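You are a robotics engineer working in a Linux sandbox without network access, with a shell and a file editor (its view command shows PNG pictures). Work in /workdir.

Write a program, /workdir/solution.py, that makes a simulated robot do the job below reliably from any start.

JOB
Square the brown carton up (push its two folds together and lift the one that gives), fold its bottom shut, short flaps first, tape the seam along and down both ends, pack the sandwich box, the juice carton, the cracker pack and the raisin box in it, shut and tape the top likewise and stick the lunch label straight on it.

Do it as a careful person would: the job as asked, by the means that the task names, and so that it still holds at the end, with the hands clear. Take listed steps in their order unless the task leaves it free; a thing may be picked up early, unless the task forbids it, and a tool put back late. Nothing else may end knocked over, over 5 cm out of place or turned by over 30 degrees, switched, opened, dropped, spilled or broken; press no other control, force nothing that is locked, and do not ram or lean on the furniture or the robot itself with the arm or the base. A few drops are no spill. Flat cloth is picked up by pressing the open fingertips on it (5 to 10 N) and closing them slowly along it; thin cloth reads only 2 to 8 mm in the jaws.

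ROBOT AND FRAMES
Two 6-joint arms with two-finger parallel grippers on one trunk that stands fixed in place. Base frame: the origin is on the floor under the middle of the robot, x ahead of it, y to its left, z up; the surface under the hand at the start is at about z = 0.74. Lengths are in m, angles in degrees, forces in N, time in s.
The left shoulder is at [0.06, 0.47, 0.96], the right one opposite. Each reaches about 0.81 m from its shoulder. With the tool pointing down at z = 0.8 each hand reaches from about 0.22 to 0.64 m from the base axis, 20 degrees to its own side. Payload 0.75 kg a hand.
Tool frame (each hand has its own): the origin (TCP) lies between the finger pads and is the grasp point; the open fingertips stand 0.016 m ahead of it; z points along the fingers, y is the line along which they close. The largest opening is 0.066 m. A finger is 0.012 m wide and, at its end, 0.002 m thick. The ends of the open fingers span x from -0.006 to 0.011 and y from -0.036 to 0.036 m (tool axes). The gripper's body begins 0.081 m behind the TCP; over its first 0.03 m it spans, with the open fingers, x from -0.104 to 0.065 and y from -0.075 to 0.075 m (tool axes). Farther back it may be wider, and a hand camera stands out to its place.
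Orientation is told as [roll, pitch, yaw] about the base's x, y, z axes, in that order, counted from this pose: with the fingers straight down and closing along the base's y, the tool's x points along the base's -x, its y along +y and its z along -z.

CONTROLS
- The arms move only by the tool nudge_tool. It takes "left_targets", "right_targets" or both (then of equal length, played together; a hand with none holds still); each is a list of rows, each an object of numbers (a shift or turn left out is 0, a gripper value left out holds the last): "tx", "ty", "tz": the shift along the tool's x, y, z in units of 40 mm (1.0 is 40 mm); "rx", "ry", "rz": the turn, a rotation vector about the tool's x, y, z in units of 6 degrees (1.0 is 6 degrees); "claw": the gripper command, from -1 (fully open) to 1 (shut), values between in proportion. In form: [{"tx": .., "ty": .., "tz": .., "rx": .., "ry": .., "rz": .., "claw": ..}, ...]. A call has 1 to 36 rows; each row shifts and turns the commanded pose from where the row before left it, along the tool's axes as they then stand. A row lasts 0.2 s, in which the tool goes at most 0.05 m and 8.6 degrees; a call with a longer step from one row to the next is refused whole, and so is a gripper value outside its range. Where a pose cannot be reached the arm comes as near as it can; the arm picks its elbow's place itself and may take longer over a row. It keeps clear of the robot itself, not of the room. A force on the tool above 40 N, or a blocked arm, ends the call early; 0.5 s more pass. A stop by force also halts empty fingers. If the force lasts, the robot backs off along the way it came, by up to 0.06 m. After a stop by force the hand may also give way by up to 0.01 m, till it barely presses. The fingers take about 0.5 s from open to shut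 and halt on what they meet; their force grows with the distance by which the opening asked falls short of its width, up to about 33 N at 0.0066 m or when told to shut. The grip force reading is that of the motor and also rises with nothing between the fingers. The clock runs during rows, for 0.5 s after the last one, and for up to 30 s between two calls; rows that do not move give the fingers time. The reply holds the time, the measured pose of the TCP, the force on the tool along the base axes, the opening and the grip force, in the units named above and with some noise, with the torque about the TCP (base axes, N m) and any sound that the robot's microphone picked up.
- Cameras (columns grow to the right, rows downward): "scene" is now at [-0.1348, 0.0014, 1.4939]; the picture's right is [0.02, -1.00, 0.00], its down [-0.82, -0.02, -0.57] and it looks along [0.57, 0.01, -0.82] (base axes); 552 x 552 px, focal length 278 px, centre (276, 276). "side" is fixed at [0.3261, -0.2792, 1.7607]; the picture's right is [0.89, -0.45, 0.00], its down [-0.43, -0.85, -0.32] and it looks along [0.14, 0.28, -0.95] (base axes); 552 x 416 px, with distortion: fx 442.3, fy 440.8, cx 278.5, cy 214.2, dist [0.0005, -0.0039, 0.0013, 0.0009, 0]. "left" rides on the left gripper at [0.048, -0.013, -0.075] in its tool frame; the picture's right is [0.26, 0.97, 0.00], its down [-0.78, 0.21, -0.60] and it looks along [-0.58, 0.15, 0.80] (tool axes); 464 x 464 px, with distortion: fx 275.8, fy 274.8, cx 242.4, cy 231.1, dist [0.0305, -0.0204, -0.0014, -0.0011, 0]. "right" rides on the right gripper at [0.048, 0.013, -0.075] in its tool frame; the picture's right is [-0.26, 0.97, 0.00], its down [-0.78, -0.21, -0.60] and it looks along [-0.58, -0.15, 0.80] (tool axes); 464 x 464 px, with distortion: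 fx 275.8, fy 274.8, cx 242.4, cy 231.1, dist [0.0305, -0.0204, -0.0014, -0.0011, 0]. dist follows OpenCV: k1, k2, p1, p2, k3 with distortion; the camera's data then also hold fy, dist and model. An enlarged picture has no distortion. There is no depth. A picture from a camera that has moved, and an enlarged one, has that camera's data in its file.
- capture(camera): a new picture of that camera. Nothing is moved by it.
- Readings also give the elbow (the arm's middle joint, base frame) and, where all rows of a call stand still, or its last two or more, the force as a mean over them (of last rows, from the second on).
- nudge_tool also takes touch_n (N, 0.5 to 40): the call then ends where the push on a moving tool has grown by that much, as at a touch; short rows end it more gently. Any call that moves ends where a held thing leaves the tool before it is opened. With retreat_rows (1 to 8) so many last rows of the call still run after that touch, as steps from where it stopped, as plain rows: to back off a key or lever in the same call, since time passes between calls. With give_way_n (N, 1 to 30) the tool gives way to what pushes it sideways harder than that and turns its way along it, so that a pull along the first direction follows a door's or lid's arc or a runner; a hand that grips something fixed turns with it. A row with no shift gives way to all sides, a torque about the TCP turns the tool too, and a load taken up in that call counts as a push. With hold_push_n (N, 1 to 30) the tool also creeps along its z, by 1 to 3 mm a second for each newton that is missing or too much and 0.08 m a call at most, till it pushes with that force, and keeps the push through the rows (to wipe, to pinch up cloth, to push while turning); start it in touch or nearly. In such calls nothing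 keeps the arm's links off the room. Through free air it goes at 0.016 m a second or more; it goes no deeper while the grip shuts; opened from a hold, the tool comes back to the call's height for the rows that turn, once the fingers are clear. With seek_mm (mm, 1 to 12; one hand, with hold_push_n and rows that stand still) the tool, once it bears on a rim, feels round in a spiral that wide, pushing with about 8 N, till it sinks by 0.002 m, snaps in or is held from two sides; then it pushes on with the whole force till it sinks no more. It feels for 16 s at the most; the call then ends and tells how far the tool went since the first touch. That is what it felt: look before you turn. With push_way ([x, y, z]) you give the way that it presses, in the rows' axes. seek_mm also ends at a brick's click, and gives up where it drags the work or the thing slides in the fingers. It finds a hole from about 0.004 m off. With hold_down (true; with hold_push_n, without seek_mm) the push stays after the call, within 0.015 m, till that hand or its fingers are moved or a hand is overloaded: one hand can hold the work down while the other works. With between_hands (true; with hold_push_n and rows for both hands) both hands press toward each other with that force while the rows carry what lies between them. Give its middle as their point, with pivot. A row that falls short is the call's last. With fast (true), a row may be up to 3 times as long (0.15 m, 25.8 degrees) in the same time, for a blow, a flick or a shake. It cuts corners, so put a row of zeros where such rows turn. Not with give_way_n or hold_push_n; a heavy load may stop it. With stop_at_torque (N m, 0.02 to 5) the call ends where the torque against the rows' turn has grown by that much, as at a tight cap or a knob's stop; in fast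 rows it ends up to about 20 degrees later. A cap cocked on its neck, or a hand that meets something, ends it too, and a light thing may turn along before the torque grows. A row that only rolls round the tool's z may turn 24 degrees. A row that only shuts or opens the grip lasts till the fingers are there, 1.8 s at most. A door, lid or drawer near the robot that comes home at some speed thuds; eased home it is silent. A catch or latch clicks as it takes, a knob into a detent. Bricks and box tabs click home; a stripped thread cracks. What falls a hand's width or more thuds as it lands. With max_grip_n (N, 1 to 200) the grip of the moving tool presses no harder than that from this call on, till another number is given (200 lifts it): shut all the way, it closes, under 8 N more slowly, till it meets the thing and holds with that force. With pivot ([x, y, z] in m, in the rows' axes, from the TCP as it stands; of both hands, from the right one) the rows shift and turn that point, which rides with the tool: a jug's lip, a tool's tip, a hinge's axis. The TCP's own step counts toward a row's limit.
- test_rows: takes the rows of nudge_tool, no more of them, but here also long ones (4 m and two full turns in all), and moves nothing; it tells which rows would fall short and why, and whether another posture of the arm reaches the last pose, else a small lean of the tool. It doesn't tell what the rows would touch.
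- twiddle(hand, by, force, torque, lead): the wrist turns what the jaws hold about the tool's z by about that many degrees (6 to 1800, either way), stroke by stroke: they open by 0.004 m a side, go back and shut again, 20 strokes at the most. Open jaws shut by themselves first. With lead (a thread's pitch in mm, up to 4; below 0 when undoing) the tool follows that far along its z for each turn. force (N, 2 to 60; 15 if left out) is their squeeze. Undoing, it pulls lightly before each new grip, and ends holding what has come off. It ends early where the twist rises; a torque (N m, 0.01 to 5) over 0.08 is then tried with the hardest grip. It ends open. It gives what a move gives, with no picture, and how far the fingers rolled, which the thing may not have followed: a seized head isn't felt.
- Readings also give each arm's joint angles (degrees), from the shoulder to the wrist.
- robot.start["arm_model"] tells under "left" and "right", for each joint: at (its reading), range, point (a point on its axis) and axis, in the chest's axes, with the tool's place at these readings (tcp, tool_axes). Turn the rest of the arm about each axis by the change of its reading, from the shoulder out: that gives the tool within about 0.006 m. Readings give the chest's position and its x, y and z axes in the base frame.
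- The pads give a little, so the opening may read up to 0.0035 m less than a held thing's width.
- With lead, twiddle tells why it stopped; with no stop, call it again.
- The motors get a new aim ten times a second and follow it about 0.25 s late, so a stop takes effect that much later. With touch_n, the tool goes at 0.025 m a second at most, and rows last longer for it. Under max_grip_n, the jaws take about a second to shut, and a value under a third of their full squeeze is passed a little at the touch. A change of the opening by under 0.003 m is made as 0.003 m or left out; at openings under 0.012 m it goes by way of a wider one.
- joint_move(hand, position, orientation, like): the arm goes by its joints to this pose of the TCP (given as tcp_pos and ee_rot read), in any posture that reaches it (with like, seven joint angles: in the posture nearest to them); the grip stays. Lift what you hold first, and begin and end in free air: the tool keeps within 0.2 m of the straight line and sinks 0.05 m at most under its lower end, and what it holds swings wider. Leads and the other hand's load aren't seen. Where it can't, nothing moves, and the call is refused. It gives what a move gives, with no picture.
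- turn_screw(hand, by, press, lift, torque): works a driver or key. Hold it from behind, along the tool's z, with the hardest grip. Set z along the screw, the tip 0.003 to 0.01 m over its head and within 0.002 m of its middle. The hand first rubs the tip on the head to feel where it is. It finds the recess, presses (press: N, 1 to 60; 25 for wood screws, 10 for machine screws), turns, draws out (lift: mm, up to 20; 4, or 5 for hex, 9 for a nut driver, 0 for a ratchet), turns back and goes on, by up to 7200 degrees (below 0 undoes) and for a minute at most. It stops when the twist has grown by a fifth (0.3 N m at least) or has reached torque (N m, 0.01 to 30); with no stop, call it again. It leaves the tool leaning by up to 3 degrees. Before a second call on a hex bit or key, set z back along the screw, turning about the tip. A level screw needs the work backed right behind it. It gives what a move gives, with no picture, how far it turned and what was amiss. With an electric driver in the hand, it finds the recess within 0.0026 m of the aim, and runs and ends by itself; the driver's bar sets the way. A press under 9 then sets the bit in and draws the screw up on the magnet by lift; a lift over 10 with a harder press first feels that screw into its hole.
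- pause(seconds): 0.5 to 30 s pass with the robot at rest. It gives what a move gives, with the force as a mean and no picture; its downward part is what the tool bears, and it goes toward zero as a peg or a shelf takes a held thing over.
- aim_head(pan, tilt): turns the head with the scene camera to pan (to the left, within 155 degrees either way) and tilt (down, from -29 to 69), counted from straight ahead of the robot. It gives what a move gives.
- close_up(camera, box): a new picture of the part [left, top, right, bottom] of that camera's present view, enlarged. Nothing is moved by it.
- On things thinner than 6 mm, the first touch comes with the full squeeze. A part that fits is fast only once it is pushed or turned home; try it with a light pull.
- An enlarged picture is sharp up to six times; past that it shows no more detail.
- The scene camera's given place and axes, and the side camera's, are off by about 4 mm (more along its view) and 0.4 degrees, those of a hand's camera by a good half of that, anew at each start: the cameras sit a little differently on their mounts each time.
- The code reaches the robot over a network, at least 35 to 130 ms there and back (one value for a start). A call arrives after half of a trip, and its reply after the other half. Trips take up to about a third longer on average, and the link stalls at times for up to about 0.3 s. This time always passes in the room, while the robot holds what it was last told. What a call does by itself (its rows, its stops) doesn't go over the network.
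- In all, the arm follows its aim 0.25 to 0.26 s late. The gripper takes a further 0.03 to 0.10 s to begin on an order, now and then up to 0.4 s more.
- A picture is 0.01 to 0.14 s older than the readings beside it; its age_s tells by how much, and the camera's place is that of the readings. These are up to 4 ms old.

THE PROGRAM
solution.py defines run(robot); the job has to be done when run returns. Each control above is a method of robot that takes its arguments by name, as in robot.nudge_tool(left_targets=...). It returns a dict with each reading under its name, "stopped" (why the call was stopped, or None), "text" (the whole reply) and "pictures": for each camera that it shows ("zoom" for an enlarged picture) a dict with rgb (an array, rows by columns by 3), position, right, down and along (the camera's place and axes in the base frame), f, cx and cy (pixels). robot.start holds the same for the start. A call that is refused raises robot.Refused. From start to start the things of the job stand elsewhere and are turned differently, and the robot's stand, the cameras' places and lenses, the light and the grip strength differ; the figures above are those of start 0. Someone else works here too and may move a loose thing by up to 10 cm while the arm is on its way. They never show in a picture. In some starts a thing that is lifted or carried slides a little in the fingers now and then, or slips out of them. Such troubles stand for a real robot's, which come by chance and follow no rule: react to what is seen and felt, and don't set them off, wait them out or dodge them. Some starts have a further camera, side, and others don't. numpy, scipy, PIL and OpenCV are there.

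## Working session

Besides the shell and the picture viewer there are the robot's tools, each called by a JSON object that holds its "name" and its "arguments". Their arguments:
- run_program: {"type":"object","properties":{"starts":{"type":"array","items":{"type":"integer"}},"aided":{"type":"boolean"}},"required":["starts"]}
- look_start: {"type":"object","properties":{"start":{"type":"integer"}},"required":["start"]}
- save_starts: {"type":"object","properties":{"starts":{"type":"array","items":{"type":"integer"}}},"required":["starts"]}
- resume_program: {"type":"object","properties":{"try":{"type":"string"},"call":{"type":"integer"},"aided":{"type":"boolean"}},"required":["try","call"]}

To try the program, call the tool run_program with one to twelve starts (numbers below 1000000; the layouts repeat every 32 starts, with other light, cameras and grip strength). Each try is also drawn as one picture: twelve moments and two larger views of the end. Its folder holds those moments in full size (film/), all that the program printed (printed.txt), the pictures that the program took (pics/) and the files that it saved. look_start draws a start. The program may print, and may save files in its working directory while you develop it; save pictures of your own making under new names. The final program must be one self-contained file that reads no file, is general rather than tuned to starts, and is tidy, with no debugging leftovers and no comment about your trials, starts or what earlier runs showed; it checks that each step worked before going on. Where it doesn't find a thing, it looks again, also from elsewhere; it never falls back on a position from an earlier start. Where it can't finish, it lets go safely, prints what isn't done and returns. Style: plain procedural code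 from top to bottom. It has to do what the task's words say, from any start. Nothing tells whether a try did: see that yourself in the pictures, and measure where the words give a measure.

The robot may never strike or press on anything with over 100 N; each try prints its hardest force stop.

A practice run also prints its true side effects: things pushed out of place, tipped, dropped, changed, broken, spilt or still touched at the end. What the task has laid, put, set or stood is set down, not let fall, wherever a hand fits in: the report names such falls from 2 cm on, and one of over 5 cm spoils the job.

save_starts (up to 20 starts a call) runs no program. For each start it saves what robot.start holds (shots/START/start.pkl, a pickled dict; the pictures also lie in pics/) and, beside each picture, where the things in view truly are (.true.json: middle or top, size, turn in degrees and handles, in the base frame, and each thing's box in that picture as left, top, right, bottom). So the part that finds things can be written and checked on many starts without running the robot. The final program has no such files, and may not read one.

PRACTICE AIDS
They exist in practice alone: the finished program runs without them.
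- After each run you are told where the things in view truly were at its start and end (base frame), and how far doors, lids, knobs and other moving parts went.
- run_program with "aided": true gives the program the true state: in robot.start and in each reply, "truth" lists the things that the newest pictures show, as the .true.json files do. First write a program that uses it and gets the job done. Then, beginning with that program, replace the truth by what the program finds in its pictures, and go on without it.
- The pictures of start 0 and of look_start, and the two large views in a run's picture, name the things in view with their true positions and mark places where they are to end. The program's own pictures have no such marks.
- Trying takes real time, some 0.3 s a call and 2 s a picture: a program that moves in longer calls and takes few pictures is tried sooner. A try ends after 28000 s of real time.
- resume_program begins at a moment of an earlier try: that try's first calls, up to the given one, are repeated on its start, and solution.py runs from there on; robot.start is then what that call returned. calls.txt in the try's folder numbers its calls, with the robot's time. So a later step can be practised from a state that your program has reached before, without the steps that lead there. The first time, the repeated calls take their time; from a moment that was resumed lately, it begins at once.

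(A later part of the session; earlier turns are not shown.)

```bash
cd /workdir; ls -R runs/002_start0; head -c 3500 runs/002_start0/printed.txt; cat runs/002_start0/calls.txt
```

```text
runs/002_start0:
calls.txt
film
film.png
pics
printed.txt
solution.py

runs/002_start0/film:
00_0s.png
01_0s.png
02_0s.png
03_5s.png
04_5s.png
05_5s.png
06_5s.png
07_5s.png
08_5s.png
09_6s.png
10_6s.png
11_6s.png

runs/002_start0/pics:
000_left.json
000_left.png
000_right.json
000_right.png
000_scene.json
000_scene.png
000_side.json
000_side.png
004_scene.json
004_scene.png
005_zoom.json
005_zoom.png
006_zoom.json
006_zoom.png
007_zoom.json
007_zoom.png
008_zoom.json
008_zoom.png
009_zoom.json
009_zoom.png
['stopped', 'text', 'clock', 'left_tcp_pos', 'left_ee_rot', 'left_ft_force', 'left_moment', 'left_gripper_width', 'left_gripper_force', 'left_joint angles', 'left_elbow', 'right_tcp_pos', 'right_ee_rot', 'right_ft_force', 'right_moment', 'right_gripper_width', 'right_gripper_force', 'right_joint angles', 'right_elbow', 'chest position', 'chest axes', 'head pan, tilt', 'truth', 'pictures', 'arm_model']
['Refused', '__class__', '__delattr__', '__dict__', '__dir__', '__doc__', '__eq__', '__firstlineno__', '__format__', '__ge__', '__getattr__', '__getattribute__', '__getstate__', '__gt__', '__hash__', '__init__', '__init_subclass__', '__le__', '__lt__', '__module__', '__ne__', '__new__', '__reduce__', '__reduce_ex__', '__repr__', '__setattr__', '__sizeof__', '__static_attributes__', '__str__', '__subclasshook__', '__weakref__', '_answer', '_n', 'start']
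clock: 1.9
left_tcp_pos: [0.3724, 0.1881, 1.0022]
left_ee_rot: [0.5, 0.5, -0.2]
left_ft_force: [3.3, -2.6, 2.3]
left_moment: [0.18, 0.13, -0.01]
left_gripper_width: 0.066
left_gripper_force: 0.0
left_joint angles: [42.1, 13.1, 0.0, 84.0, 0.0, 83.7, 41.9]
left_elbow: [0.153, 0.3861, 1.2389]
right_tcp_pos: [0.2499, -0.4491, 1.0481]
right_ee_rot: [0.2, 0.7, 0.2]
right_ft_force: [4.9, 1.5, 4.2]
right_moment: [0.01, 0.23, 0.01]
right_gripper_width: 0.066
right_gripper_force: 0.1
right_joint angles: [6.0, -31.6, 0.0, 121.4, 0.3, 90.9, 5.8]
right_elbow: [-0.046, -0.4811, 1.2471]
chest position: [-0.0, -0.0, 0.96]
chest axes: [[1.0, -0.0001, 0.0], [0.0001, 1.0, 0.0], [0.0, 0.0, 1.0]]
head pan, tilt: [1.1, 55.5]
clock: 3.6
left_tcp_pos: [0.252, 0.4491, 1.0482]
left_ee_rot: [-0.2, 0.3, 0.0]
left_ft_force: [5.6, -0.8, 2.8]
left_moment: [-0.08, -0.23, 0.0]
left_gripper_width: 0.066
left_gripper_force: 0.1
left_joint angles: [6.0, -31.4, 0.0, 121.3, 0.2, 90.5, 5.9]
left_elbow: [-0.0451, 0.4808, 1.2471]
right_tcp_pos: [0.2497, -0.4492, 1.0477]
right_ee_rot: [0.2, 0.7, 0.2]
right_ft_force: [3.8, 2.1, 3.3]
right_moment: [0.0, 0.24, 0.0]
right_gripper_width: 0.066
right_gripper_force: 0.0
right_joint angles: [6.0, -31.7, 0.0, 121.5, 0.3, 90.9, 5.8]
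right_elbow: [-0.046, -0.4811, 1.2471]
chest position: [-0.0, -0.0, 0.96]
chest axes: [[1.0, 0.0001, 0.0], [-0.0001, 1.0, 0.0], [0.0, 0.0, 1.0]]
head pan, tilt: [1.1, 55.5]
clock: 4.8
left_tcp_pos: [0.2513, 0.4492, 1.048]
left_ee_rot: [-0.2, 0.4, -0.1]
left_ft_force: [5.7, -0.7, 2.3]
left_moment: [-0.02, -0.18, 0.03]
left_gripper_width: 0.066
left_gripper_force: 0.2
left_joint angles: [5.9, -31.5, 0.0, 121.4, 0.2, 90.6, 5.8]
left_elbow: [-0.0461, 0.481, 1.2469]
right_tcp_pos: [0.2496, -0.4492, 1.0476]
right_ee_rot: [0.2, 0.7, 0.2]
right_ft_force: [3.6, 0.9, 2.8]
right_moment: [0.01, 0.21, 0.02]
right_gripper_width: 0.066
right_gripper_force: 0.1
right_joint angles: [6.0, -31.7, 0.0, 121.6, 0.3, 90.9, 5.8]
right_elbow: [-0.046, -0.4811, 1.2471]
chest position: [-0.0, -0.0, 0.96]
chest axes: [[1.0, 0.0, 0.0], [0.0, 1.0, 0.0], [0.0, 0.0, 1.0]]
head pan, tilt: [0.1, 45.0] []
taken
{'name': 'brown carton', 'centre': [0.455, -0.082, 0.742], 'size': [0.21, 0.101, 0.004], 'yaw': -106.0, 'tilt': 0, 'foot_top_z': [0.74, 0.744]}
{'name': 'sandwich box', 'centre': [0.504, 0.152, 0.764], 'size': [0.125, 0.052, 0.04], 'yaw': -158.0, 'tilt': 0, 'foot_top_z': [0.744, 0.784]}
{'name': 'brown carton inside', 'top': [0.412, -0.07, 0.819], 'size': [0.198, 0.138], 'yaw': -106.0}
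{'name': 'juice carton', 'centre': [0.475, 0.225, 0.763], 'size': [0.118, 0.047, 0.038], 'yaw': -158.0, 'ti1 1.9 s joint_move
2 3.6 s joint_move
3 4.8 s aim_head
4 4.9 s capture
5 5.0 s close_up
6 5.1 s close_up
7 5.3 s close_up
8 5.4 s close_up
9 5.5 s close_up
```

```bash
cd /workdir; cat > mont.py <<'E'
import sys
from PIL import Image, ImageDraw
# usage: mont.py out cols size files...
out, cols, size = sys.argv[1], int(sys.argv[2]), int(sys.argv[3])
fs = sys.argv[4:]
ims=[]
for f in fs:
    m=Image.open(f).convert('RGB'); s=size/max(m.size)
    m=m.resize((int(m.size[0]*s),int(m.size[1]*s)),Image.LANCZOS)
    d=ImageDraw.Draw(m); t='/'.join(f.split('/')[-3:]).replace('/pics','').replace('.png','')
    d.rectangle((0,0,6*len(t)+4,11),fill=(0,0,0)); d.text((2,0),t,fill=(255,255,0))
    ims.append(m)
h=max(m.size[1] for m in ims)
rows=(len(ims)+cols-1)//cols
W=Image.new('RGB',(cols*size,rows*h))
for i,m in enumerate(ims): W.paste(m,((i%cols)*size,(i//cols)*h))
W.save(out)
E
python3 mont.py v/a.png 2 700 runs/002_start0/pics/00[5-8]_zoom.png
```

```text
(no output)
```

View /workdir/v/a.png

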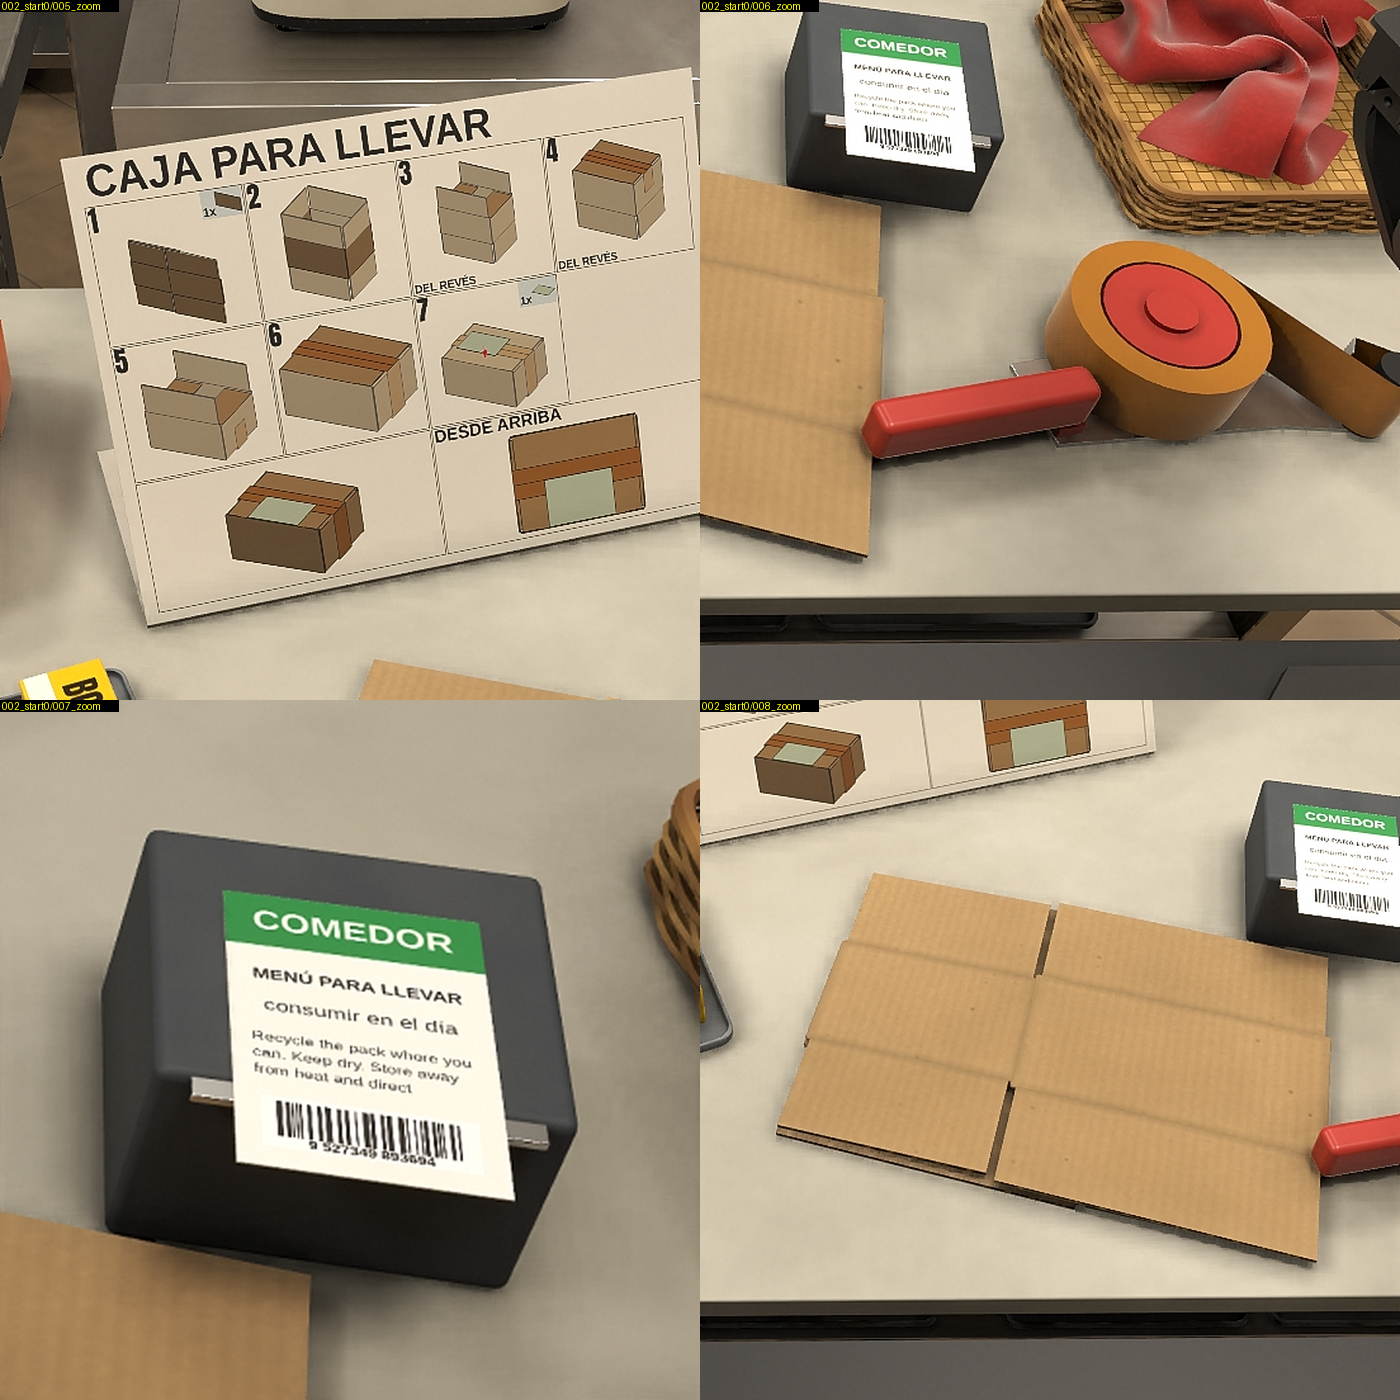

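View /workdir/runs/002_start0/film.png

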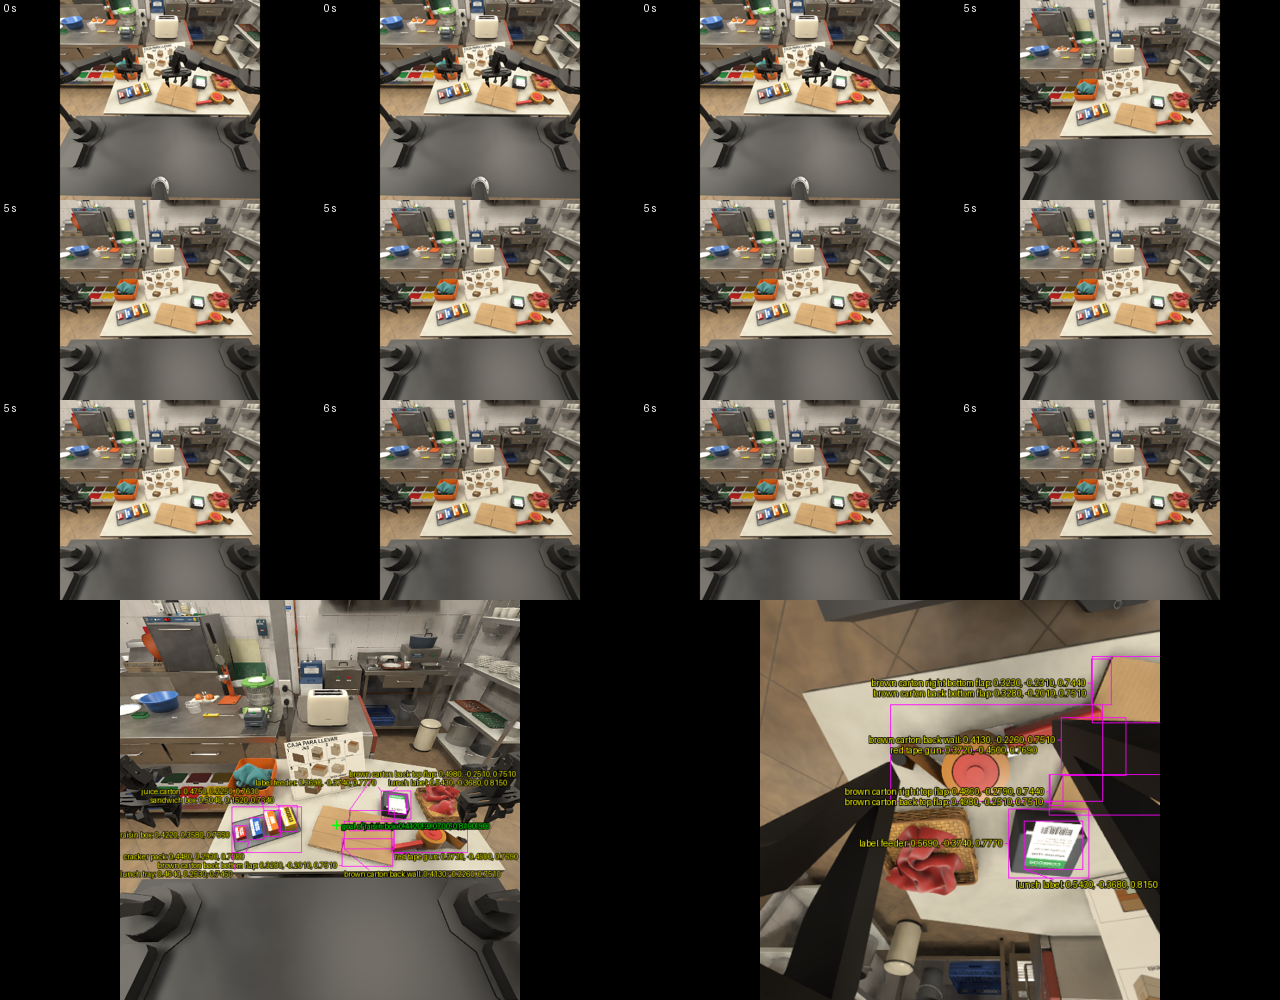

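```bash
cd /workdir; cat > solution.py <<'E'
import numpy as np, json
def run(robot):
    r = robot.joint_move(hand="right", position=[0.25,-0.2,1.15], orientation=[0,0,0])
    r = robot.joint_move(hand="left", position=[0.25,0.45,1.05], orientation=[0,0,0])
    r = robot.aim_head(pan=-30, tilt=45)
    def zoom(P,h,cam="scene"):
        r = robot.capture(camera=cam)
        p = r["pictures"][cam]
        d=np.array(P)-np.array(p["position"])
        u,v= p["cx"]+p["f"]*d@np.array(p["right"])/(d@np.array(p["along"])), p["cy"]+p["f"]*d@np.array(p["down"])/(d@np.array(p["along"]))
        r=robot.close_up(camera=cam, box=[int(u-h),int(v-h),int(u+h),int(v+h)])
    r = robot.joint_move(hand="right", position=[0.35,0.0,1.1], orientation=[0,0,0])
    zoom([0.38,-0.48,0.77],45)
    zoom([0.38,-0.48,0.77],100,"side")
    r = robot.joint_move(hand="right", position=[0.30,-0.47,0.95], orientation=[0,30,0])
    zoom([0.38,-0.5,0.77],150,"right")
    r = robot.joint_move(hand="right", position=[0.44,-0.55,0.90], orientation=[0,0,90])
    zoom([0.38,-0.55,0.77],150,"right")
    r = robot.joint_move(hand="right", position=[0.38,-0.66,0.87], orientation=[0,0,90])
    zoom([0.38,-0.55,0.77],150,"right")
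    r = robot.joint_move(hand="right", position=[0.44,-0.55,0.90], orientation=[0,0,-90])
    zoom([0.38,-0.55,0.77],150,"right")
    r = robot.joint_move(hand="right", position=[0.58,-0.1,0.95], orientation=[0,-40,0])
    robot.capture(camera="right")
    robot.close_up(camera="right",box=[100,100,400,400])
E
```

```text
(no output)
```

{"name": "run_program", "arguments": {"starts": [0]}}

```text
start 0: the program crashed; ended at 5 s after 4 calls; force stops 0; side effects: none; picture: runs/003_start0/film.png
truly, at the start (base frame, m): brown carton middle [0.455, -0.082, 0.742], turned -106.0 degrees; sandwich box middle [0.504, 0.152, 0.764], turned -158.0 degrees; brown carton inside top [0.412, -0.07, 0.819], turned -106.0 degrees; juice carton middle [0.475, 0.225, 0.763], turned -158.0 degrees; cracker pack middle [0.448, 0.293, 0.758], turned -158.0 degrees; raisin box middle [0.422, 0.358, 0.755], turned -158.0 degrees; lunch label middle [0.543, -0.368, 0.815], turned -102.0 degrees; lunch tray middle [0.464, 0.253, 0.745], turned -158.0 degrees; brown carton front bottom flap middle [0.37, -0.057, 0.742], turned to 0.0 degrees (shut 90.0, open 0.0); brown carton left bottom flap middle [0.382, -0.029, 0.749], turned to 0.0 degrees (shut 90.0, open 0.0); brown carton back bottom flap middle [0.328, -0.201, 0.751], turned to 0.0 degrees (shut 90.0, open 0.0); brown carton left wall middle [0.463, -0.053, 0.749], turned to 2.0 degrees (shut 90.0, open 0.0); brown carton back wall middle [0.413, -0.226, 0.751], turned to 178.0 degrees (shut 90.0, open 0.0); brown carton left top flap middle [0.545, -0.077, 0.749], turned to 0.0 degrees (shut 90.0, open 0.0); brown carton front top flap middle [0.54, -0.107, 0.742], turned to 0.0 degrees (shut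 90.0, open 0.0); brown carton back top flap middle [0.498, -0.251, 0.751], turned to 0.0 degrees (shut 90.0, open 0.0)
truly, at the end (base frame, m): brown carton middle [0.455, -0.082, 0.742], turned -106.0 degrees; sandwich box middle [0.504, 0.152, 0.764], turned -158.0 degrees; brown carton inside top [0.412, -0.07, 0.819], turned -106.0 degrees; juice carton middle [0.475, 0.225, 0.763], turned -158.0 degrees; cracker pack middle [0.448, 0.293, 0.758], turned -158.0 degrees; raisin box middle [0.422, 0.358, 0.755], turned -158.0 degrees; lunch label middle [0.543, -0.368, 0.815], turned -102.0 degrees; brown carton back bottom flap middle [0.328, -0.201, 0.751], turned to 0.0 degrees (shut 90.0, open 0.0); lunch tray middle [0.464, 0.253, 0.745], turned -158.0 degrees; brown carton back wall middle [0.413, -0.226, 0.751], turned to 178.0 degrees (shut 90.0, open 0.0); brown carton front bottom flap middle [0.37, -0.057, 0.742], turned to 0.0 degrees (shut 90.0, open 0.0); brown carton left bottom flap middle [0.382, -0.029, 0.749], turned to 0.0 degrees (shut 90.0, open 0.0)
truly, parts that move: brown carton front bottom flap turns from 90 (shut) to 0 (open) degrees: 0 at the start, 0 to 0 on the way, 0 at the end; brown carton left bottom flap turns from 90 (shut) to 0 (open) degrees: 0 at the start, 0 to 0 on the way, 0 at the end; brown carton back bottom flap turns from 90 (shut) to 0 (open) degrees: 0 at the start, 0 to 0 on the way, 0 at the end; brown carton left wall turns from 90 (shut) to 0 (open) degrees: 2 at the start, 2 to 2 on the way, 2 at the end; brown carton back wall turns from 90 (shut) to 0 (open) degrees: 178 at the start, 178 to 178 on the way, 178 at the end; brown carton left top flap turns from 90 (shut) to 0 (open) degrees: 0 at the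 start, 0 to 0 on the way, 0 at the end; brown carton front top flap turns from 90 (shut) to 0 (open) degrees: 0 at the start, 0 to 0 on the way, 0 at the end; brown carton back top flap turns from 90 (shut) to 0 (open) degrees: 0 at the start, 0 to 0 on the way, 0 at the end
Traceback (most recent call last):
  File "solution.py", line 12, in run
    r = robot.joint_move(hand="right", position=[0.35,0.0,1.1], orientation=[0,0,0])
Refused: it found no way there; nothing moved
```

```bash
cd /workdir; cat > kin.py <<'E'
import numpy as np, pickle
from scipy.spatial.transform import Rotation as Rot
DOWN=np.diag([-1.,1,-1])
def rpy(a): return Rot.from_euler('xyz',a,degrees=True).as_matrix()@DOWN
def to_rpy(R): return Rot.from_matrix(R@DOWN.T).as_euler('xyz',degrees=True)
def fk_model(m,q):
    R=np.eye(3); t=np.zeros(3); pts=[]
    for i in range(7):
        ax=np.array(m['axis'][i]); p=np.array(m['point'][i])
        pts.append(R@p+t)
        if np.linalg.norm(ax)<.5: continue
        Ri=Rot.from_rotvec(ax/np.linalg.norm(ax)*np.radians(q[i]-m['at'][i])).as_matrix()
        t=t+R@(p-Ri@p); R=R@Ri
    return R@np.array(m['tcp'])+t, R@np.array(m['tool_axes']).T, pts
if __name__=='__main__':
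    np.set_printoptions(precision=4,suppress=True)
    for s in (0,1,5):
        d=pickle.load(open(f'shots/{s}/start.pkl','rb'))
        print(d['chest position'],d['chest axes'],d['head pan, tilt'])
        for h in ('left','right'):
            m=d['arm_model'][h]
            p,R,pts=fk_model(m,[0,0,0,0,0,0,0]); print(h,p,R.T.ravel(),np.array(pts).ravel())
            print(d[h+'_ee_rot'], to_rpy(np.array(m['tool_axes']).T))
    for q in ([10,0,0,0,0,0,0],[0,10,0,0,0,0,0],[0,0,0,90,0,0,0],[0,0,0,90,10,0,0],[0,0,0,90,0,10,0],[0,0,0,90,0,0,10]):
        for h in ('left','right'):
            p,R,pts=fk_model(d['arm_model'][h],q); print(q,h,p,R.T.ravel())
E
python3 kin.py
```

```text
[-0.0, -0.0, 0.96] [[1.0, -0.0002, 0.0], [0.0002, 1.0, 0.0], [0.0, 0.0, 1.0]] [1.1, 55.5]
left [0.1194 0.47   0.7997] [ 1.     -0.0007  0.0009  0.0007  1.      0.     -0.001  -0.0001  1.    ] [ 0.06    0.47   -0.048   0.06    0.47    0.      0.06    0.47    0.
  0.1196  0.47    0.3     0.1196  0.47    0.5     0.1195  0.47    0.6
  0.1195  0.47    0.7047]
[0.7, 0.7, -0.2] [ 0.675   0.7029 -0.1764]
right [ 0.1196 -0.47    0.7997] [ 1.      0.001   0.0006 -0.001   1.     -0.     -0.0007  0.      1.    ] [ 0.06   -0.47   -0.0481  0.06   -0.47    0.      0.06   -0.47    0.
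  0.1196 -0.47    0.3     0.1196 -0.47    0.5     0.1197 -0.47    0.6
  0.1197 -0.47    0.7047]
[-0.8, 0.3, 0.2] [-0.7673  0.3192  0.1784]
[-0.0, -0.0, 0.96] [[1.0, -0.0002, 0.0], [0.0002, 1.0, 0.0], [0.0, 0.0, 1.0]] [11.6, 58.6]
left [0.1195 0.47   0.7998] [ 1.     -0.0007  0.0009  0.0007  1.     -0.     -0.0009  0.      1.    ] [ 0.06    0.47   -0.048   0.06    0.47    0.      0.06    0.47    0.
  0.1195  0.47    0.3     0.1195  0.47    0.5     0.1195  0.47    0.6001
  0.1196  0.47    0.7048]
[0.0, 0.7, 0.0] [-0.0284  0.7392  0.0399]
right [ 0.1195 -0.47    0.7997] [ 1.      0.0006  0.0008 -0.0006  1.      0.     -0.0008  0.      1.    ] [ 0.06   -0.47   -0.048   0.06   -0.47    0.      0.06   -0.47    0.
  0.1196 -0.47    0.3     0.1195 -0.47    0.5     0.1196 -0.47    0.6
  0.1195 -0.47    0.7047]
[-0.8, 0.5, 0.2] [-0.8298  0.463   0.2459]
[-0.0001, -0.0002, 0.9599] [[1.0, -0.0002, 0.0], [0.0002, 1.0, 0.0], [0.0, 0.0, 1.0]] [-5.5, 44.4]
left [0.1195 0.47   0.7997] [ 1.     -0.0008  0.0009  0.0008  1.     -0.0001 -0.0008  0.0001  1.    ] [ 0.06    0.47   -0.048   0.06    0.47    0.      0.06    0.47    0.
  0.1196  0.47    0.3     0.1195  0.47    0.4999  0.1196  0.47    0.6
  0.1196  0.47    0.7047]
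[0.6, 0.7, -0.2] [ 0.5663  0.6655 -0.1657]
right [ 0.1195 -0.4699  0.7997] [ 1.      0.0008  0.0007 -0.0008  1.     -0.     -0.0007  0.      1.    ] [ 0.06   -0.47   -0.048   0.06   -0.47    0.      0.06   -0.47    0.
  0.1196 -0.47    0.3     0.1195 -0.47    0.5     0.1196 -0.47    0.6
  0.1196 -0.47    0.7047]
[-0.7, 0.7, 0.4] [-0.7341  0.71    0.365 ]
[10, 0, 0, 0, 0, 0, 0] left [0.1186 0.4597 0.7997] [ 0.9846 -0.1745  0.0009  0.1745  0.9846 -0.0001 -0.0008  0.0002  1.    ]
[10, 0, 0, 0, 0, 0, 0] right [ 0.1185 -0.4596  0.7997] [ 0.9847  0.1744  0.0007 -0.1745  0.9847 -0.     -0.0007 -0.0001  1.    ]
[0, 10, 0, 0, 0, 0, 0] left [0.2575 0.47   0.7772] [ 0.9849 -0.0008 -0.1728  0.0008  1.     -0.0003  0.1728  0.0001  0.985 ]
[0, 10, 0, 0, 0, 0, 0] right [ 0.2574 -0.4699  0.7772] [ 0.9849  0.0008 -0.1729 -0.0008  1.      0.0001  0.1729  0.      0.9849]
[0, 0, 0, 90, 0, 0, 0] left [0.6193 0.47   0.3   ] [ 0.0009 -0.0008 -1.     -0.0001  1.     -0.0008  1.      0.      0.0008]
[0, 0, 0, 90, 0, 0, 0] right [ 0.6193 -0.4699  0.3001] [ 0.0007  0.0007 -1.     -0.0001  1.      0.0008  1.      0.0001  0.0007]
[0, 0, 0, 90, 10, 0, 0] left [0.6193 0.47   0.3   ] [ 0.0008 -0.1744 -0.9846 -0.0001  0.9846 -0.1744  1.      0.0002  0.0008]
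[0, 0, 0, 90, 10, 0, 0] right [ 0.6193 -0.4699  0.3001] [ 0.0007  0.1744 -0.9847 -0.0001  0.9847  0.1744  1.     -0.0001  0.0007]
[0, 0, 0, 90, 0, 10, 0] left [0.6163 0.47   0.2653] [-0.1728 -0.0008 -0.9849 -0.0002  1.     -0.0008  0.985   0.     -0.1728]
[0, 0, 0, 90, 0, 10, 0] right [ 0.6163 -0.4699  0.2654] [-0.1729  0.0007 -0.9849  0.0001  1.      0.0008  0.9849  0.0001 -0.1729]
[0, 0, 0, 90, 0, 0, 10] left [0.6193 0.47   0.3   ] [ 0.0009 -0.1744 -0.9846 -0.0001  0.9846 -0.1744  1.      0.0002  0.0008]
[0, 0, 0, 90, 0, 0, 10] right [ 0.6193 -0.4699  0.3001] [ 0.0007  0.1744 -0.9847 -0.0001  0.9847  0.1744  1.     -0.0001  0.0007]
```

```bash
cd /workdir; cat > lib0.py <<'E'
import numpy as np, json, pickle, time
from scipy.spatial.transform import Rotation as Rot
np.set_printoptions(precision=4, suppress=True, linewidth=170)
DOWN=np.diag([-1.,1,-1])
def rpy(*a): return Rot.from_euler('xyz',np.ravel(a),degrees=True).as_matrix()@DOWN
def to_rpy(R): return Rot.from_matrix(R@DOWN.T).as_euler('xyz',degrees=True)
def rx(a): return Rot.from_euler('x',a,degrees=True).as_matrix()
def ry(a): return Rot.from_euler('y',a,degrees=True).as_matrix()
def rz(a): return Rot.from_euler('z',a,degrees=True).as_matrix()
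def unit(v): v=np.asarray(v,float); return v/np.linalg.norm(v)
SIDE={'left':-1,'right':1}
LO=np.array([-175,-104,-1,2,-175,-105,-175.]); HI=np.array([175,70,1,178,175,126,175.])
def fk(h,q):
    s=SIDE[h]; S=np.array([0.06,-0.47*s,0.96])
    A=rz(s*q[0]); E=S+A@ry(q[1])@[0.05955,0,0.3]; B=A@ry(q[1]+q[3]); W=E+B@[0,0,0.3]
    R=B@rz(s*q[4])@ry(q[5])@rz(s*q[6])
    return W+R[:,2]*0.1997,R,E,W
def ik(h,p,R):
    s=SIDE[h]; d=np.asarray(p)-R[:,2]*0.1997-[0.06,-0.47*s,0.96]
    a=np.degrees(np.arctan2(d[1],d[0])); r=np.hypot(d[0],d[1]); L=np.hypot(r,d[2]); U=np.hypot(0.05955,0.3)
    c=(L*L-U*U-0.09)/(0.6*U)
    if abs(c)>1: return []
    b=np.arccos(c); off=np.degrees(np.arctan2(0.05955,0.3))
    q1=np.degrees(np.arctan2(r,d[2])-np.arctan2(0.3*np.sin(b),U+0.3*c))-off; q3=np.degrees(b)+off
    M=(rz(a)@ry(q1+q3)).T@R
    out=[]
    for f in (1,-1):
        q5=f*np.degrees(np.arccos(np.clip(M[2,2],-1,1)))
        q4=np.degrees(np.arctan2(f*M[1,2],f*M[0,2])); q6=np.degrees(np.arctan2(f*M[2,1],-f*M[2,0]))
        q=np.array([s*a,q1,0,q3,s*q4,q5,s*q6])
        if np.all(q>=LO) and np.all(q<=HI): out.append(q)
    return out
def frame(z,y=None,x=None):
    z=unit(z)
    if y is not None:
        y=unit(np.asarray(y,float)-z*np.dot(y,z)); return np.column_stack([np.cross(y,z),y,z])
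    x=unit(np.asarray(x,float)-z*np.dot(x,z)); return np.column_stack([x,np.cross(z,x),z])
def project(p,P):
    d=np.asarray(P,float)-p['position']; z=d@p['along']; x=d@p['right']/z; y=d@p['down']/z
    if p.get('dist') is not None:
        k1,k2,p1,p2,k3=p['dist']; r=x*x+y*y; g=1+k1*r+k2*r*r
        x,y=x*g+2*p1*x*y+p2*(r+2*x*x), y*g+p1*(r+2*y*y)+2*p2*x*y
    return np.stack([p['cx']+p['f']*x,p['cy']+p.get('fy',p['f'])*y],-1)
def ray(p,uv):
    uv=np.asarray(uv,float); x=(uv[...,0]-p['cx'])/p['f']; y=(uv[...,1]-p['cy'])/p.get('fy',p['f'])
    if p.get('dist') is not None:
        k1,k2,p1,p2,k3=p['dist']; x0,y0=x,y
        for _ in range(4):
            r=x*x+y*y; g=1+k1*r+k2*r*r
            x,y=(x0-2*p1*x*y-p2*(r+2*x*x))/g,(y0-p1*(r+2*y*y)-2*p2*x*y)/g
    return np.multiply.outer(x,p['right'])+np.multiply.outer(y,p['down'])+p['along']
def on_z(p,uv,z):
    d=ray(p,uv); return p['position']+d*((z-p['position'][2])/d[...,2])[...,None]
def loadpic(f):
    from PIL import Image
    p=json.load(open(f.replace('.png','.json')))
    for k in ('position','right','down','along'): p[k]=np.array(p[k])
    p['rgb']=np.array(Image.open(f).convert('RGB')); return p
E
cat > exp.py <<'E'
def run(robot):
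    def jm(h,p,R):
        qs=ik(h,p,R)
        if not qs: print('no ik',p); return
        q=min(qs,key=lambda q:abs(q[4]))
        try: r=robot.joint_move(hand=h,position=list(map(float,p)),orientation=list(map(float,to_rpy(R))),like=list(map(float,q)))
        except robot.Refused as e: print('refused',p,e); return
        print(h,p,q.round(0),r[h+'_tcp_pos'],r[h+'_joint angles'],r['stopped'])
        return r
    def zoom(P,h,cam="scene"):
        p = robot.capture(camera=cam)["pictures"][cam]
        u,v=project(p,P); n=p['rgb'].shape
        u=np.clip(u,h,n[1]-h); v=np.clip(v,h,n[0]-h)
        r=robot.close_up(camera=cam, box=[int(u-h),int(v-h),int(u+h),int(v+h)])
    jm('left',[0.25,0.45,1.05],rpy(0,0,0))
    jm('right',[0.33,-0.1,1.05],rpy(0,0,0))
    robot.aim_head(pan=-30, tilt=45)
    zoom([0.38,-0.48,0.77],45)
    jm("right", [0.33,-0.5,0.93], rpy(0,25,0)); robot.capture(camera='right')
    jm("right", [0.40,-0.60,0.87], rpy(0,0,90)); robot.capture(camera='right')
    jm("right", [0.47,-0.54,0.87], rpy(0,0,170)); robot.capture(camera='right')
    jm("right", [0.33,-0.56,0.85], rpy(0,0,0)); robot.capture(camera='right')
    jm("right", [0.38,-0.33,0.88], rpy(0,0,-90)); robot.capture(camera='right')
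    jm("right", [0.62,-0.1,0.93], rpy(0,-25,10))
    robot.capture(camera="right")
    jm("right", [0.3,-0.1,1.15], rpy(0,-90,90))
    robot.aim_head(pan=-20, tilt=40)
    zoom([0.3,-0.17,1.15],80)
    jm("right", [0.3,-0.1,1.15], rz(90)@rpy(0,-90,0)@rz(90))
    zoom([0.3,-0.17,1.15],80)
    jm("right", [0.35,-0.2,1.0], rpy(0,0,0))
    for k in range(4):
        r=robot.nudge_tool(right_targets=[{"tx":0.0}]*3); print(r['clock'],r['right_tcp_pos'],r['right_ee_rot'],list(r.get('pictures',{})))
    for k in range(6):
        r=robot.nudge_tool(right_targets=[{"tz":0.5*(-1)**k}]*3); print(r['clock'],r['right_tcp_pos'],r['right_ee_rot'],r['right_ft_force'])
    for k in range(6):
        r=robot.nudge_tool(right_targets=[{"tx":0.05}]*1); print(r['clock'],r['right_tcp_pos'],r['right_ee_rot'],r['right_ft_force'])
    print(r['text'])
E
cat lib0.py exp.py > solution.py
```

```text
(no output)
```

{"name": "run_program", "arguments": {"starts": [0], "aided": true}}

```text
start 0: the program ran to its end; ended at 41 s after 39 calls; force stops 0; side effects: none; picture: runs/004_start0/film.png
truly, at the start (base frame, m): brown carton middle [0.455, -0.082, 0.742], turned -106.0 degrees; sandwich box middle [0.504, 0.152, 0.764], turned -158.0 degrees; brown carton inside top [0.412, -0.07, 0.819], turned -106.0 degrees; juice carton middle [0.475, 0.225, 0.763], turned -158.0 degrees; cracker pack middle [0.448, 0.293, 0.758], turned -158.0 degrees; raisin box middle [0.422, 0.358, 0.755], turned -158.0 degrees; lunch label middle [0.543, -0.368, 0.815], turned -102.0 degrees; lunch tray middle [0.464, 0.253, 0.745], turned -158.0 degrees; brown carton front bottom flap middle [0.37, -0.057, 0.742], turned to 0.0 degrees (shut 90.0, open 0.0); brown carton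 left bottom flap middle [0.382, -0.029, 0.749], turned to 0.0 degrees (shut 90.0, open 0.0); brown carton back bottom flap middle [0.328, -0.201, 0.751], turned to 0.0 degrees (shut 90.0, open 0.0); brown carton left wall middle [0.463, -0.053, 0.749], turned to 2.0 degrees (shut 90.0, open 0.0); brown carton back wall middle [0.413, -0.226, 0.751], turned to 178.0 degrees (shut 90.0, open 0.0); brown carton left top flap middle [0.545, -0.077, 0.749], turned to 0.0 degrees (shut 90.0, open 0.0); brown carton front top flap middle [0.54, -0.107, 0.742], turned to 0.0 degrees (shut 90.0, open 0.0); brown carton back top flap middle [0.498, -0.251, 0.751], turned to 0.0 degrees (shut 90.0, open 0.0)
truly, at the end (base frame, m): brown carton middle [0.455, -0.082, 0.742], turned -106.0 degrees; sandwich box middle [0.504, 0.152, 0.764], turned -158.0 degrees; brown carton inside top [0.412, -0.07, 0.819], turned -106.0 degrees; juice carton middle [0.475, 0.225, 0.763], turned -158.0 degrees; cracker pack middle [0.448, 0.293, 0.758], turned -158.0 degrees; raisin box middle [0.422, 0.358, 0.755], turned -158.0 degrees; lunch label middle [0.543, -0.368, 0.815], turned -102.0 degrees; brown carton back bottom flap middle [0.328, -0.201, 0.751], turned to 0.0 degrees (shut 90.0, open 0.0); brown carton back wall middle [0.413, -0.226, 0.751], turned to 178.0 degrees (shut 90.0, open 0.0); brown carton front bottom flap middle [0.37, -0.057, 0.742], turned to 0.0 degrees (shut 90.0, open 0.0); brown carton back top flap middle [0.498, -0.251, 0.751], turned to 0.0 degrees (shut 90.0, open 0.0); brown carton left bottom flap middle [0.382, -0.029, 0.749], turned to 0.0 degrees (shut 90.0, open 0.0); brown carton left wall middle [0.463, -0.053, 0.749], turned to 2.0 degrees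 (shut 90.0, open 0.0); brown carton front top flap middle [0.54, -0.107, 0.742], turned to 0.0 degrees (shut 90.0, open 0.0); brown carton left top flap middle [0.545, -0.077, 0.749], turned to 0.0 degrees (shut 90.0, open 0.0); red tape gun middle [0.372, -0.45, 0.769], turned -80.0 degrees
truly, parts that move: brown carton front bottom flap turns from 90 (shut) to 0 (open) degrees: 0 at the start, 0 to 0 on the way, 0 at the end; brown carton left bottom flap turns from 90 (shut) to 0 (open) degrees: 0 at the start, 0 to 0 on the way, 0 at the end; brown carton back bottom flap turns from 90 (shut) to 0 (open) degrees: 0 at the start, 0 to 0 on the way, 0 at the end; brown carton left wall turns from 90 (shut) to 0 (open) degrees: 2 at the start, 2 to 2 on the way, 2 at the end; brown carton back wall turns from 90 (shut) to 0 (open) degrees: 178 at the start, 178 to 178 on the way, 178 at the end; brown carton left top flap turns from 90 (shut) to 0 (open) degrees: 0 at the start, 0 to 0 on the way, 0 at the end; brown carton front top flap turns from 90 (shut) to 0 (open) degrees: 0 at the start, 0 to 0 on the way, 0 at the end; brown carton back top flap turns from 90 (shut) to 0 (open) degrees: 0 at the start, 0 to 0 on the way, 0 at the end
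 [0.38, -0.33, 0.88] [ 24.   8.   0. 116.   0.  56. 114.] [0.377, -0.3328, 0.8753] [23.5, 8.4, 0.0, 116.9, 0.0, 55.4, 113.2] None
no ik [0.62, -0.1, 0.93]
solution.py:84: UserWarning: Gimbal lock detected. Setting third angle to zero since it is not possible to uniquely determine all angles.
  jm("right", [0.3,-0.1,1.15], rpy(0,-90,90))
right [0.3, -0.1, 1.15] [ 35.  -8.   0. 121. -75. -58.  63.] [0.305, -0.0988, 1.1398] [35.2, -6.8, 0.0, 120.8, -74.7, -57.4, 62.8] None
right [0.3, -0.1, 1.15] [ 35.  -8.   0. 121. -75. -58. 153.] [0.3026, -0.0984, 1.1398] [35.3, -6.9, 0.0, 120.9, -74.9, -57.7, 152.5] None
right [0.35, -0.2, 1.0] [43.  8.  0. 92.  0. 81. 43.] [0.349, -0.2032, 0.9938] [42.7, 8.2, 0.0, 92.3, 0.0, 80.4, 43.1] None
25.3 [0.349, -0.203, 0.9939] [-0.6, 0.7, -0.5] []
26.5 [0.3491, -0.2029, 0.994] [-0.6, 0.7, -0.5] []
27.8 [0.3491, -0.2028, 0.9941] [-0.6, 0.7, -0.5] []
29.0 [0.3492, -0.2027, 0.9942] [-0.6, 0.7, -0.4] []
30.2 [0.3511, -0.2014, 0.9385] [-0.4, 0.4, -0.4] [1.0, -0.3, 3.5]
31.4 [0.3501, -0.2016, 0.9846] [-1.5, 1.7, -0.3] [1.3, 1.1, -4.2]
32.7 [0.3508, -0.2015, 0.9392] [-0.4, 0.4, -0.3] [-0.2, -0.4, 3.7]
33.9 [0.3493, -0.2017, 0.9876] [-1.4, 1.6, -0.2] [1.0, 0.8, -4.4]
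35.1 [0.3507, -0.201, 0.9397] [-0.4, 0.5, -0.3] [0.3, 0.1, 4.4]
36.3 [0.3486, -0.2008, 0.9852] [-1.4, 1.6, -0.3] [0.9, 0.4, -5.0]
37.2 [0.3483, -0.2007, 0.9876] [-1.3, 1.5, -0.3] [3.6, 3.3, -2.8]
38.0 [0.3473, -0.1997, 0.9897] [-1.1, 1.2, -0.2] [7.4, 6.3, 0.7]
38.8 [0.3452, -0.2003, 0.9901] [-1.1, 1.3, -0.2] [8.5, 7.2, 0.8]
39.6 [0.3429, -0.2009, 0.9894] [-1.2, 1.4, -0.2] [7.6, 6.4, 0.8]
40.5 [0.3412, -0.2003, 0.9897] [-1.2, 1.4, -0.2] [7.1, 7.0, 1.7]
41.3 [0.3387, -0.2011, 0.989] [-1.2, 1.4, -0.2] [7.6, 6.2, 1.5]
clock: 41.3
left_tcp_pos: [0.2493, 0.4496, 1.0474]
left_ee_rot: [-0.1, 0.5, 0.0]
left_ft_force: [1.0, 0.3, 0.1]
left_moment: [-0.02, 0.0, 0.01]
left_gripper_width: 0.066
left_gripper_force: 0.1
left_joint angles: [5.9, -31.9, 0.0, 121.7, 0.2, 90.7, 5.9]
left_elbow: [-0.047, 0.481, 1.2461]
right_tcp_pos: [0.3387, -0.2011, 0.989]
right_ee_rot: [-1.2, 1.4, -0.2]
right_ft_force: [7.6, 6.2, 1.5]
right_moment: [-0.26, 0.11, 0.05]
right_gripper_width: 0.066
right_gripper_force: 0.0
right_joint angles: [43.9, 7.9, 0.0, 93.8, 0.1, 80.3, 44.1]
right_elbow: [0.1319, -0.4009, 1.2491]
right joints allow a turn about the tool's z of: [130.0, -220.0]
chest position: [-0.0, -0.0, 0.96]
chest axes: [[1.0, 0.0, 0.0], [0.0, 1.0, 0.0], [0.0, 0.0, 1.0]]
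head pan, tilt: [-20.0, 40.0]
```

```bash
cd /workdir; ls runs/004_start0/pics/*.png | xargs -n1 basename | tr '\n' ' '; python3 mont.py v/a.png 3 520 $(ls runs/004_start0/pics/*.png | grep -v -e 000_ -e scene)
```

```text
000_left.png 000_right.png 000_scene.png 000_side.png 004_scene.png 005_zoom.png 007_right.png 009_right.png 010_right.png 013_right.png 015_right.png 016_right.png 020_scene.png 021_zoom.png 023_scene.png 024_zoom.png 
```

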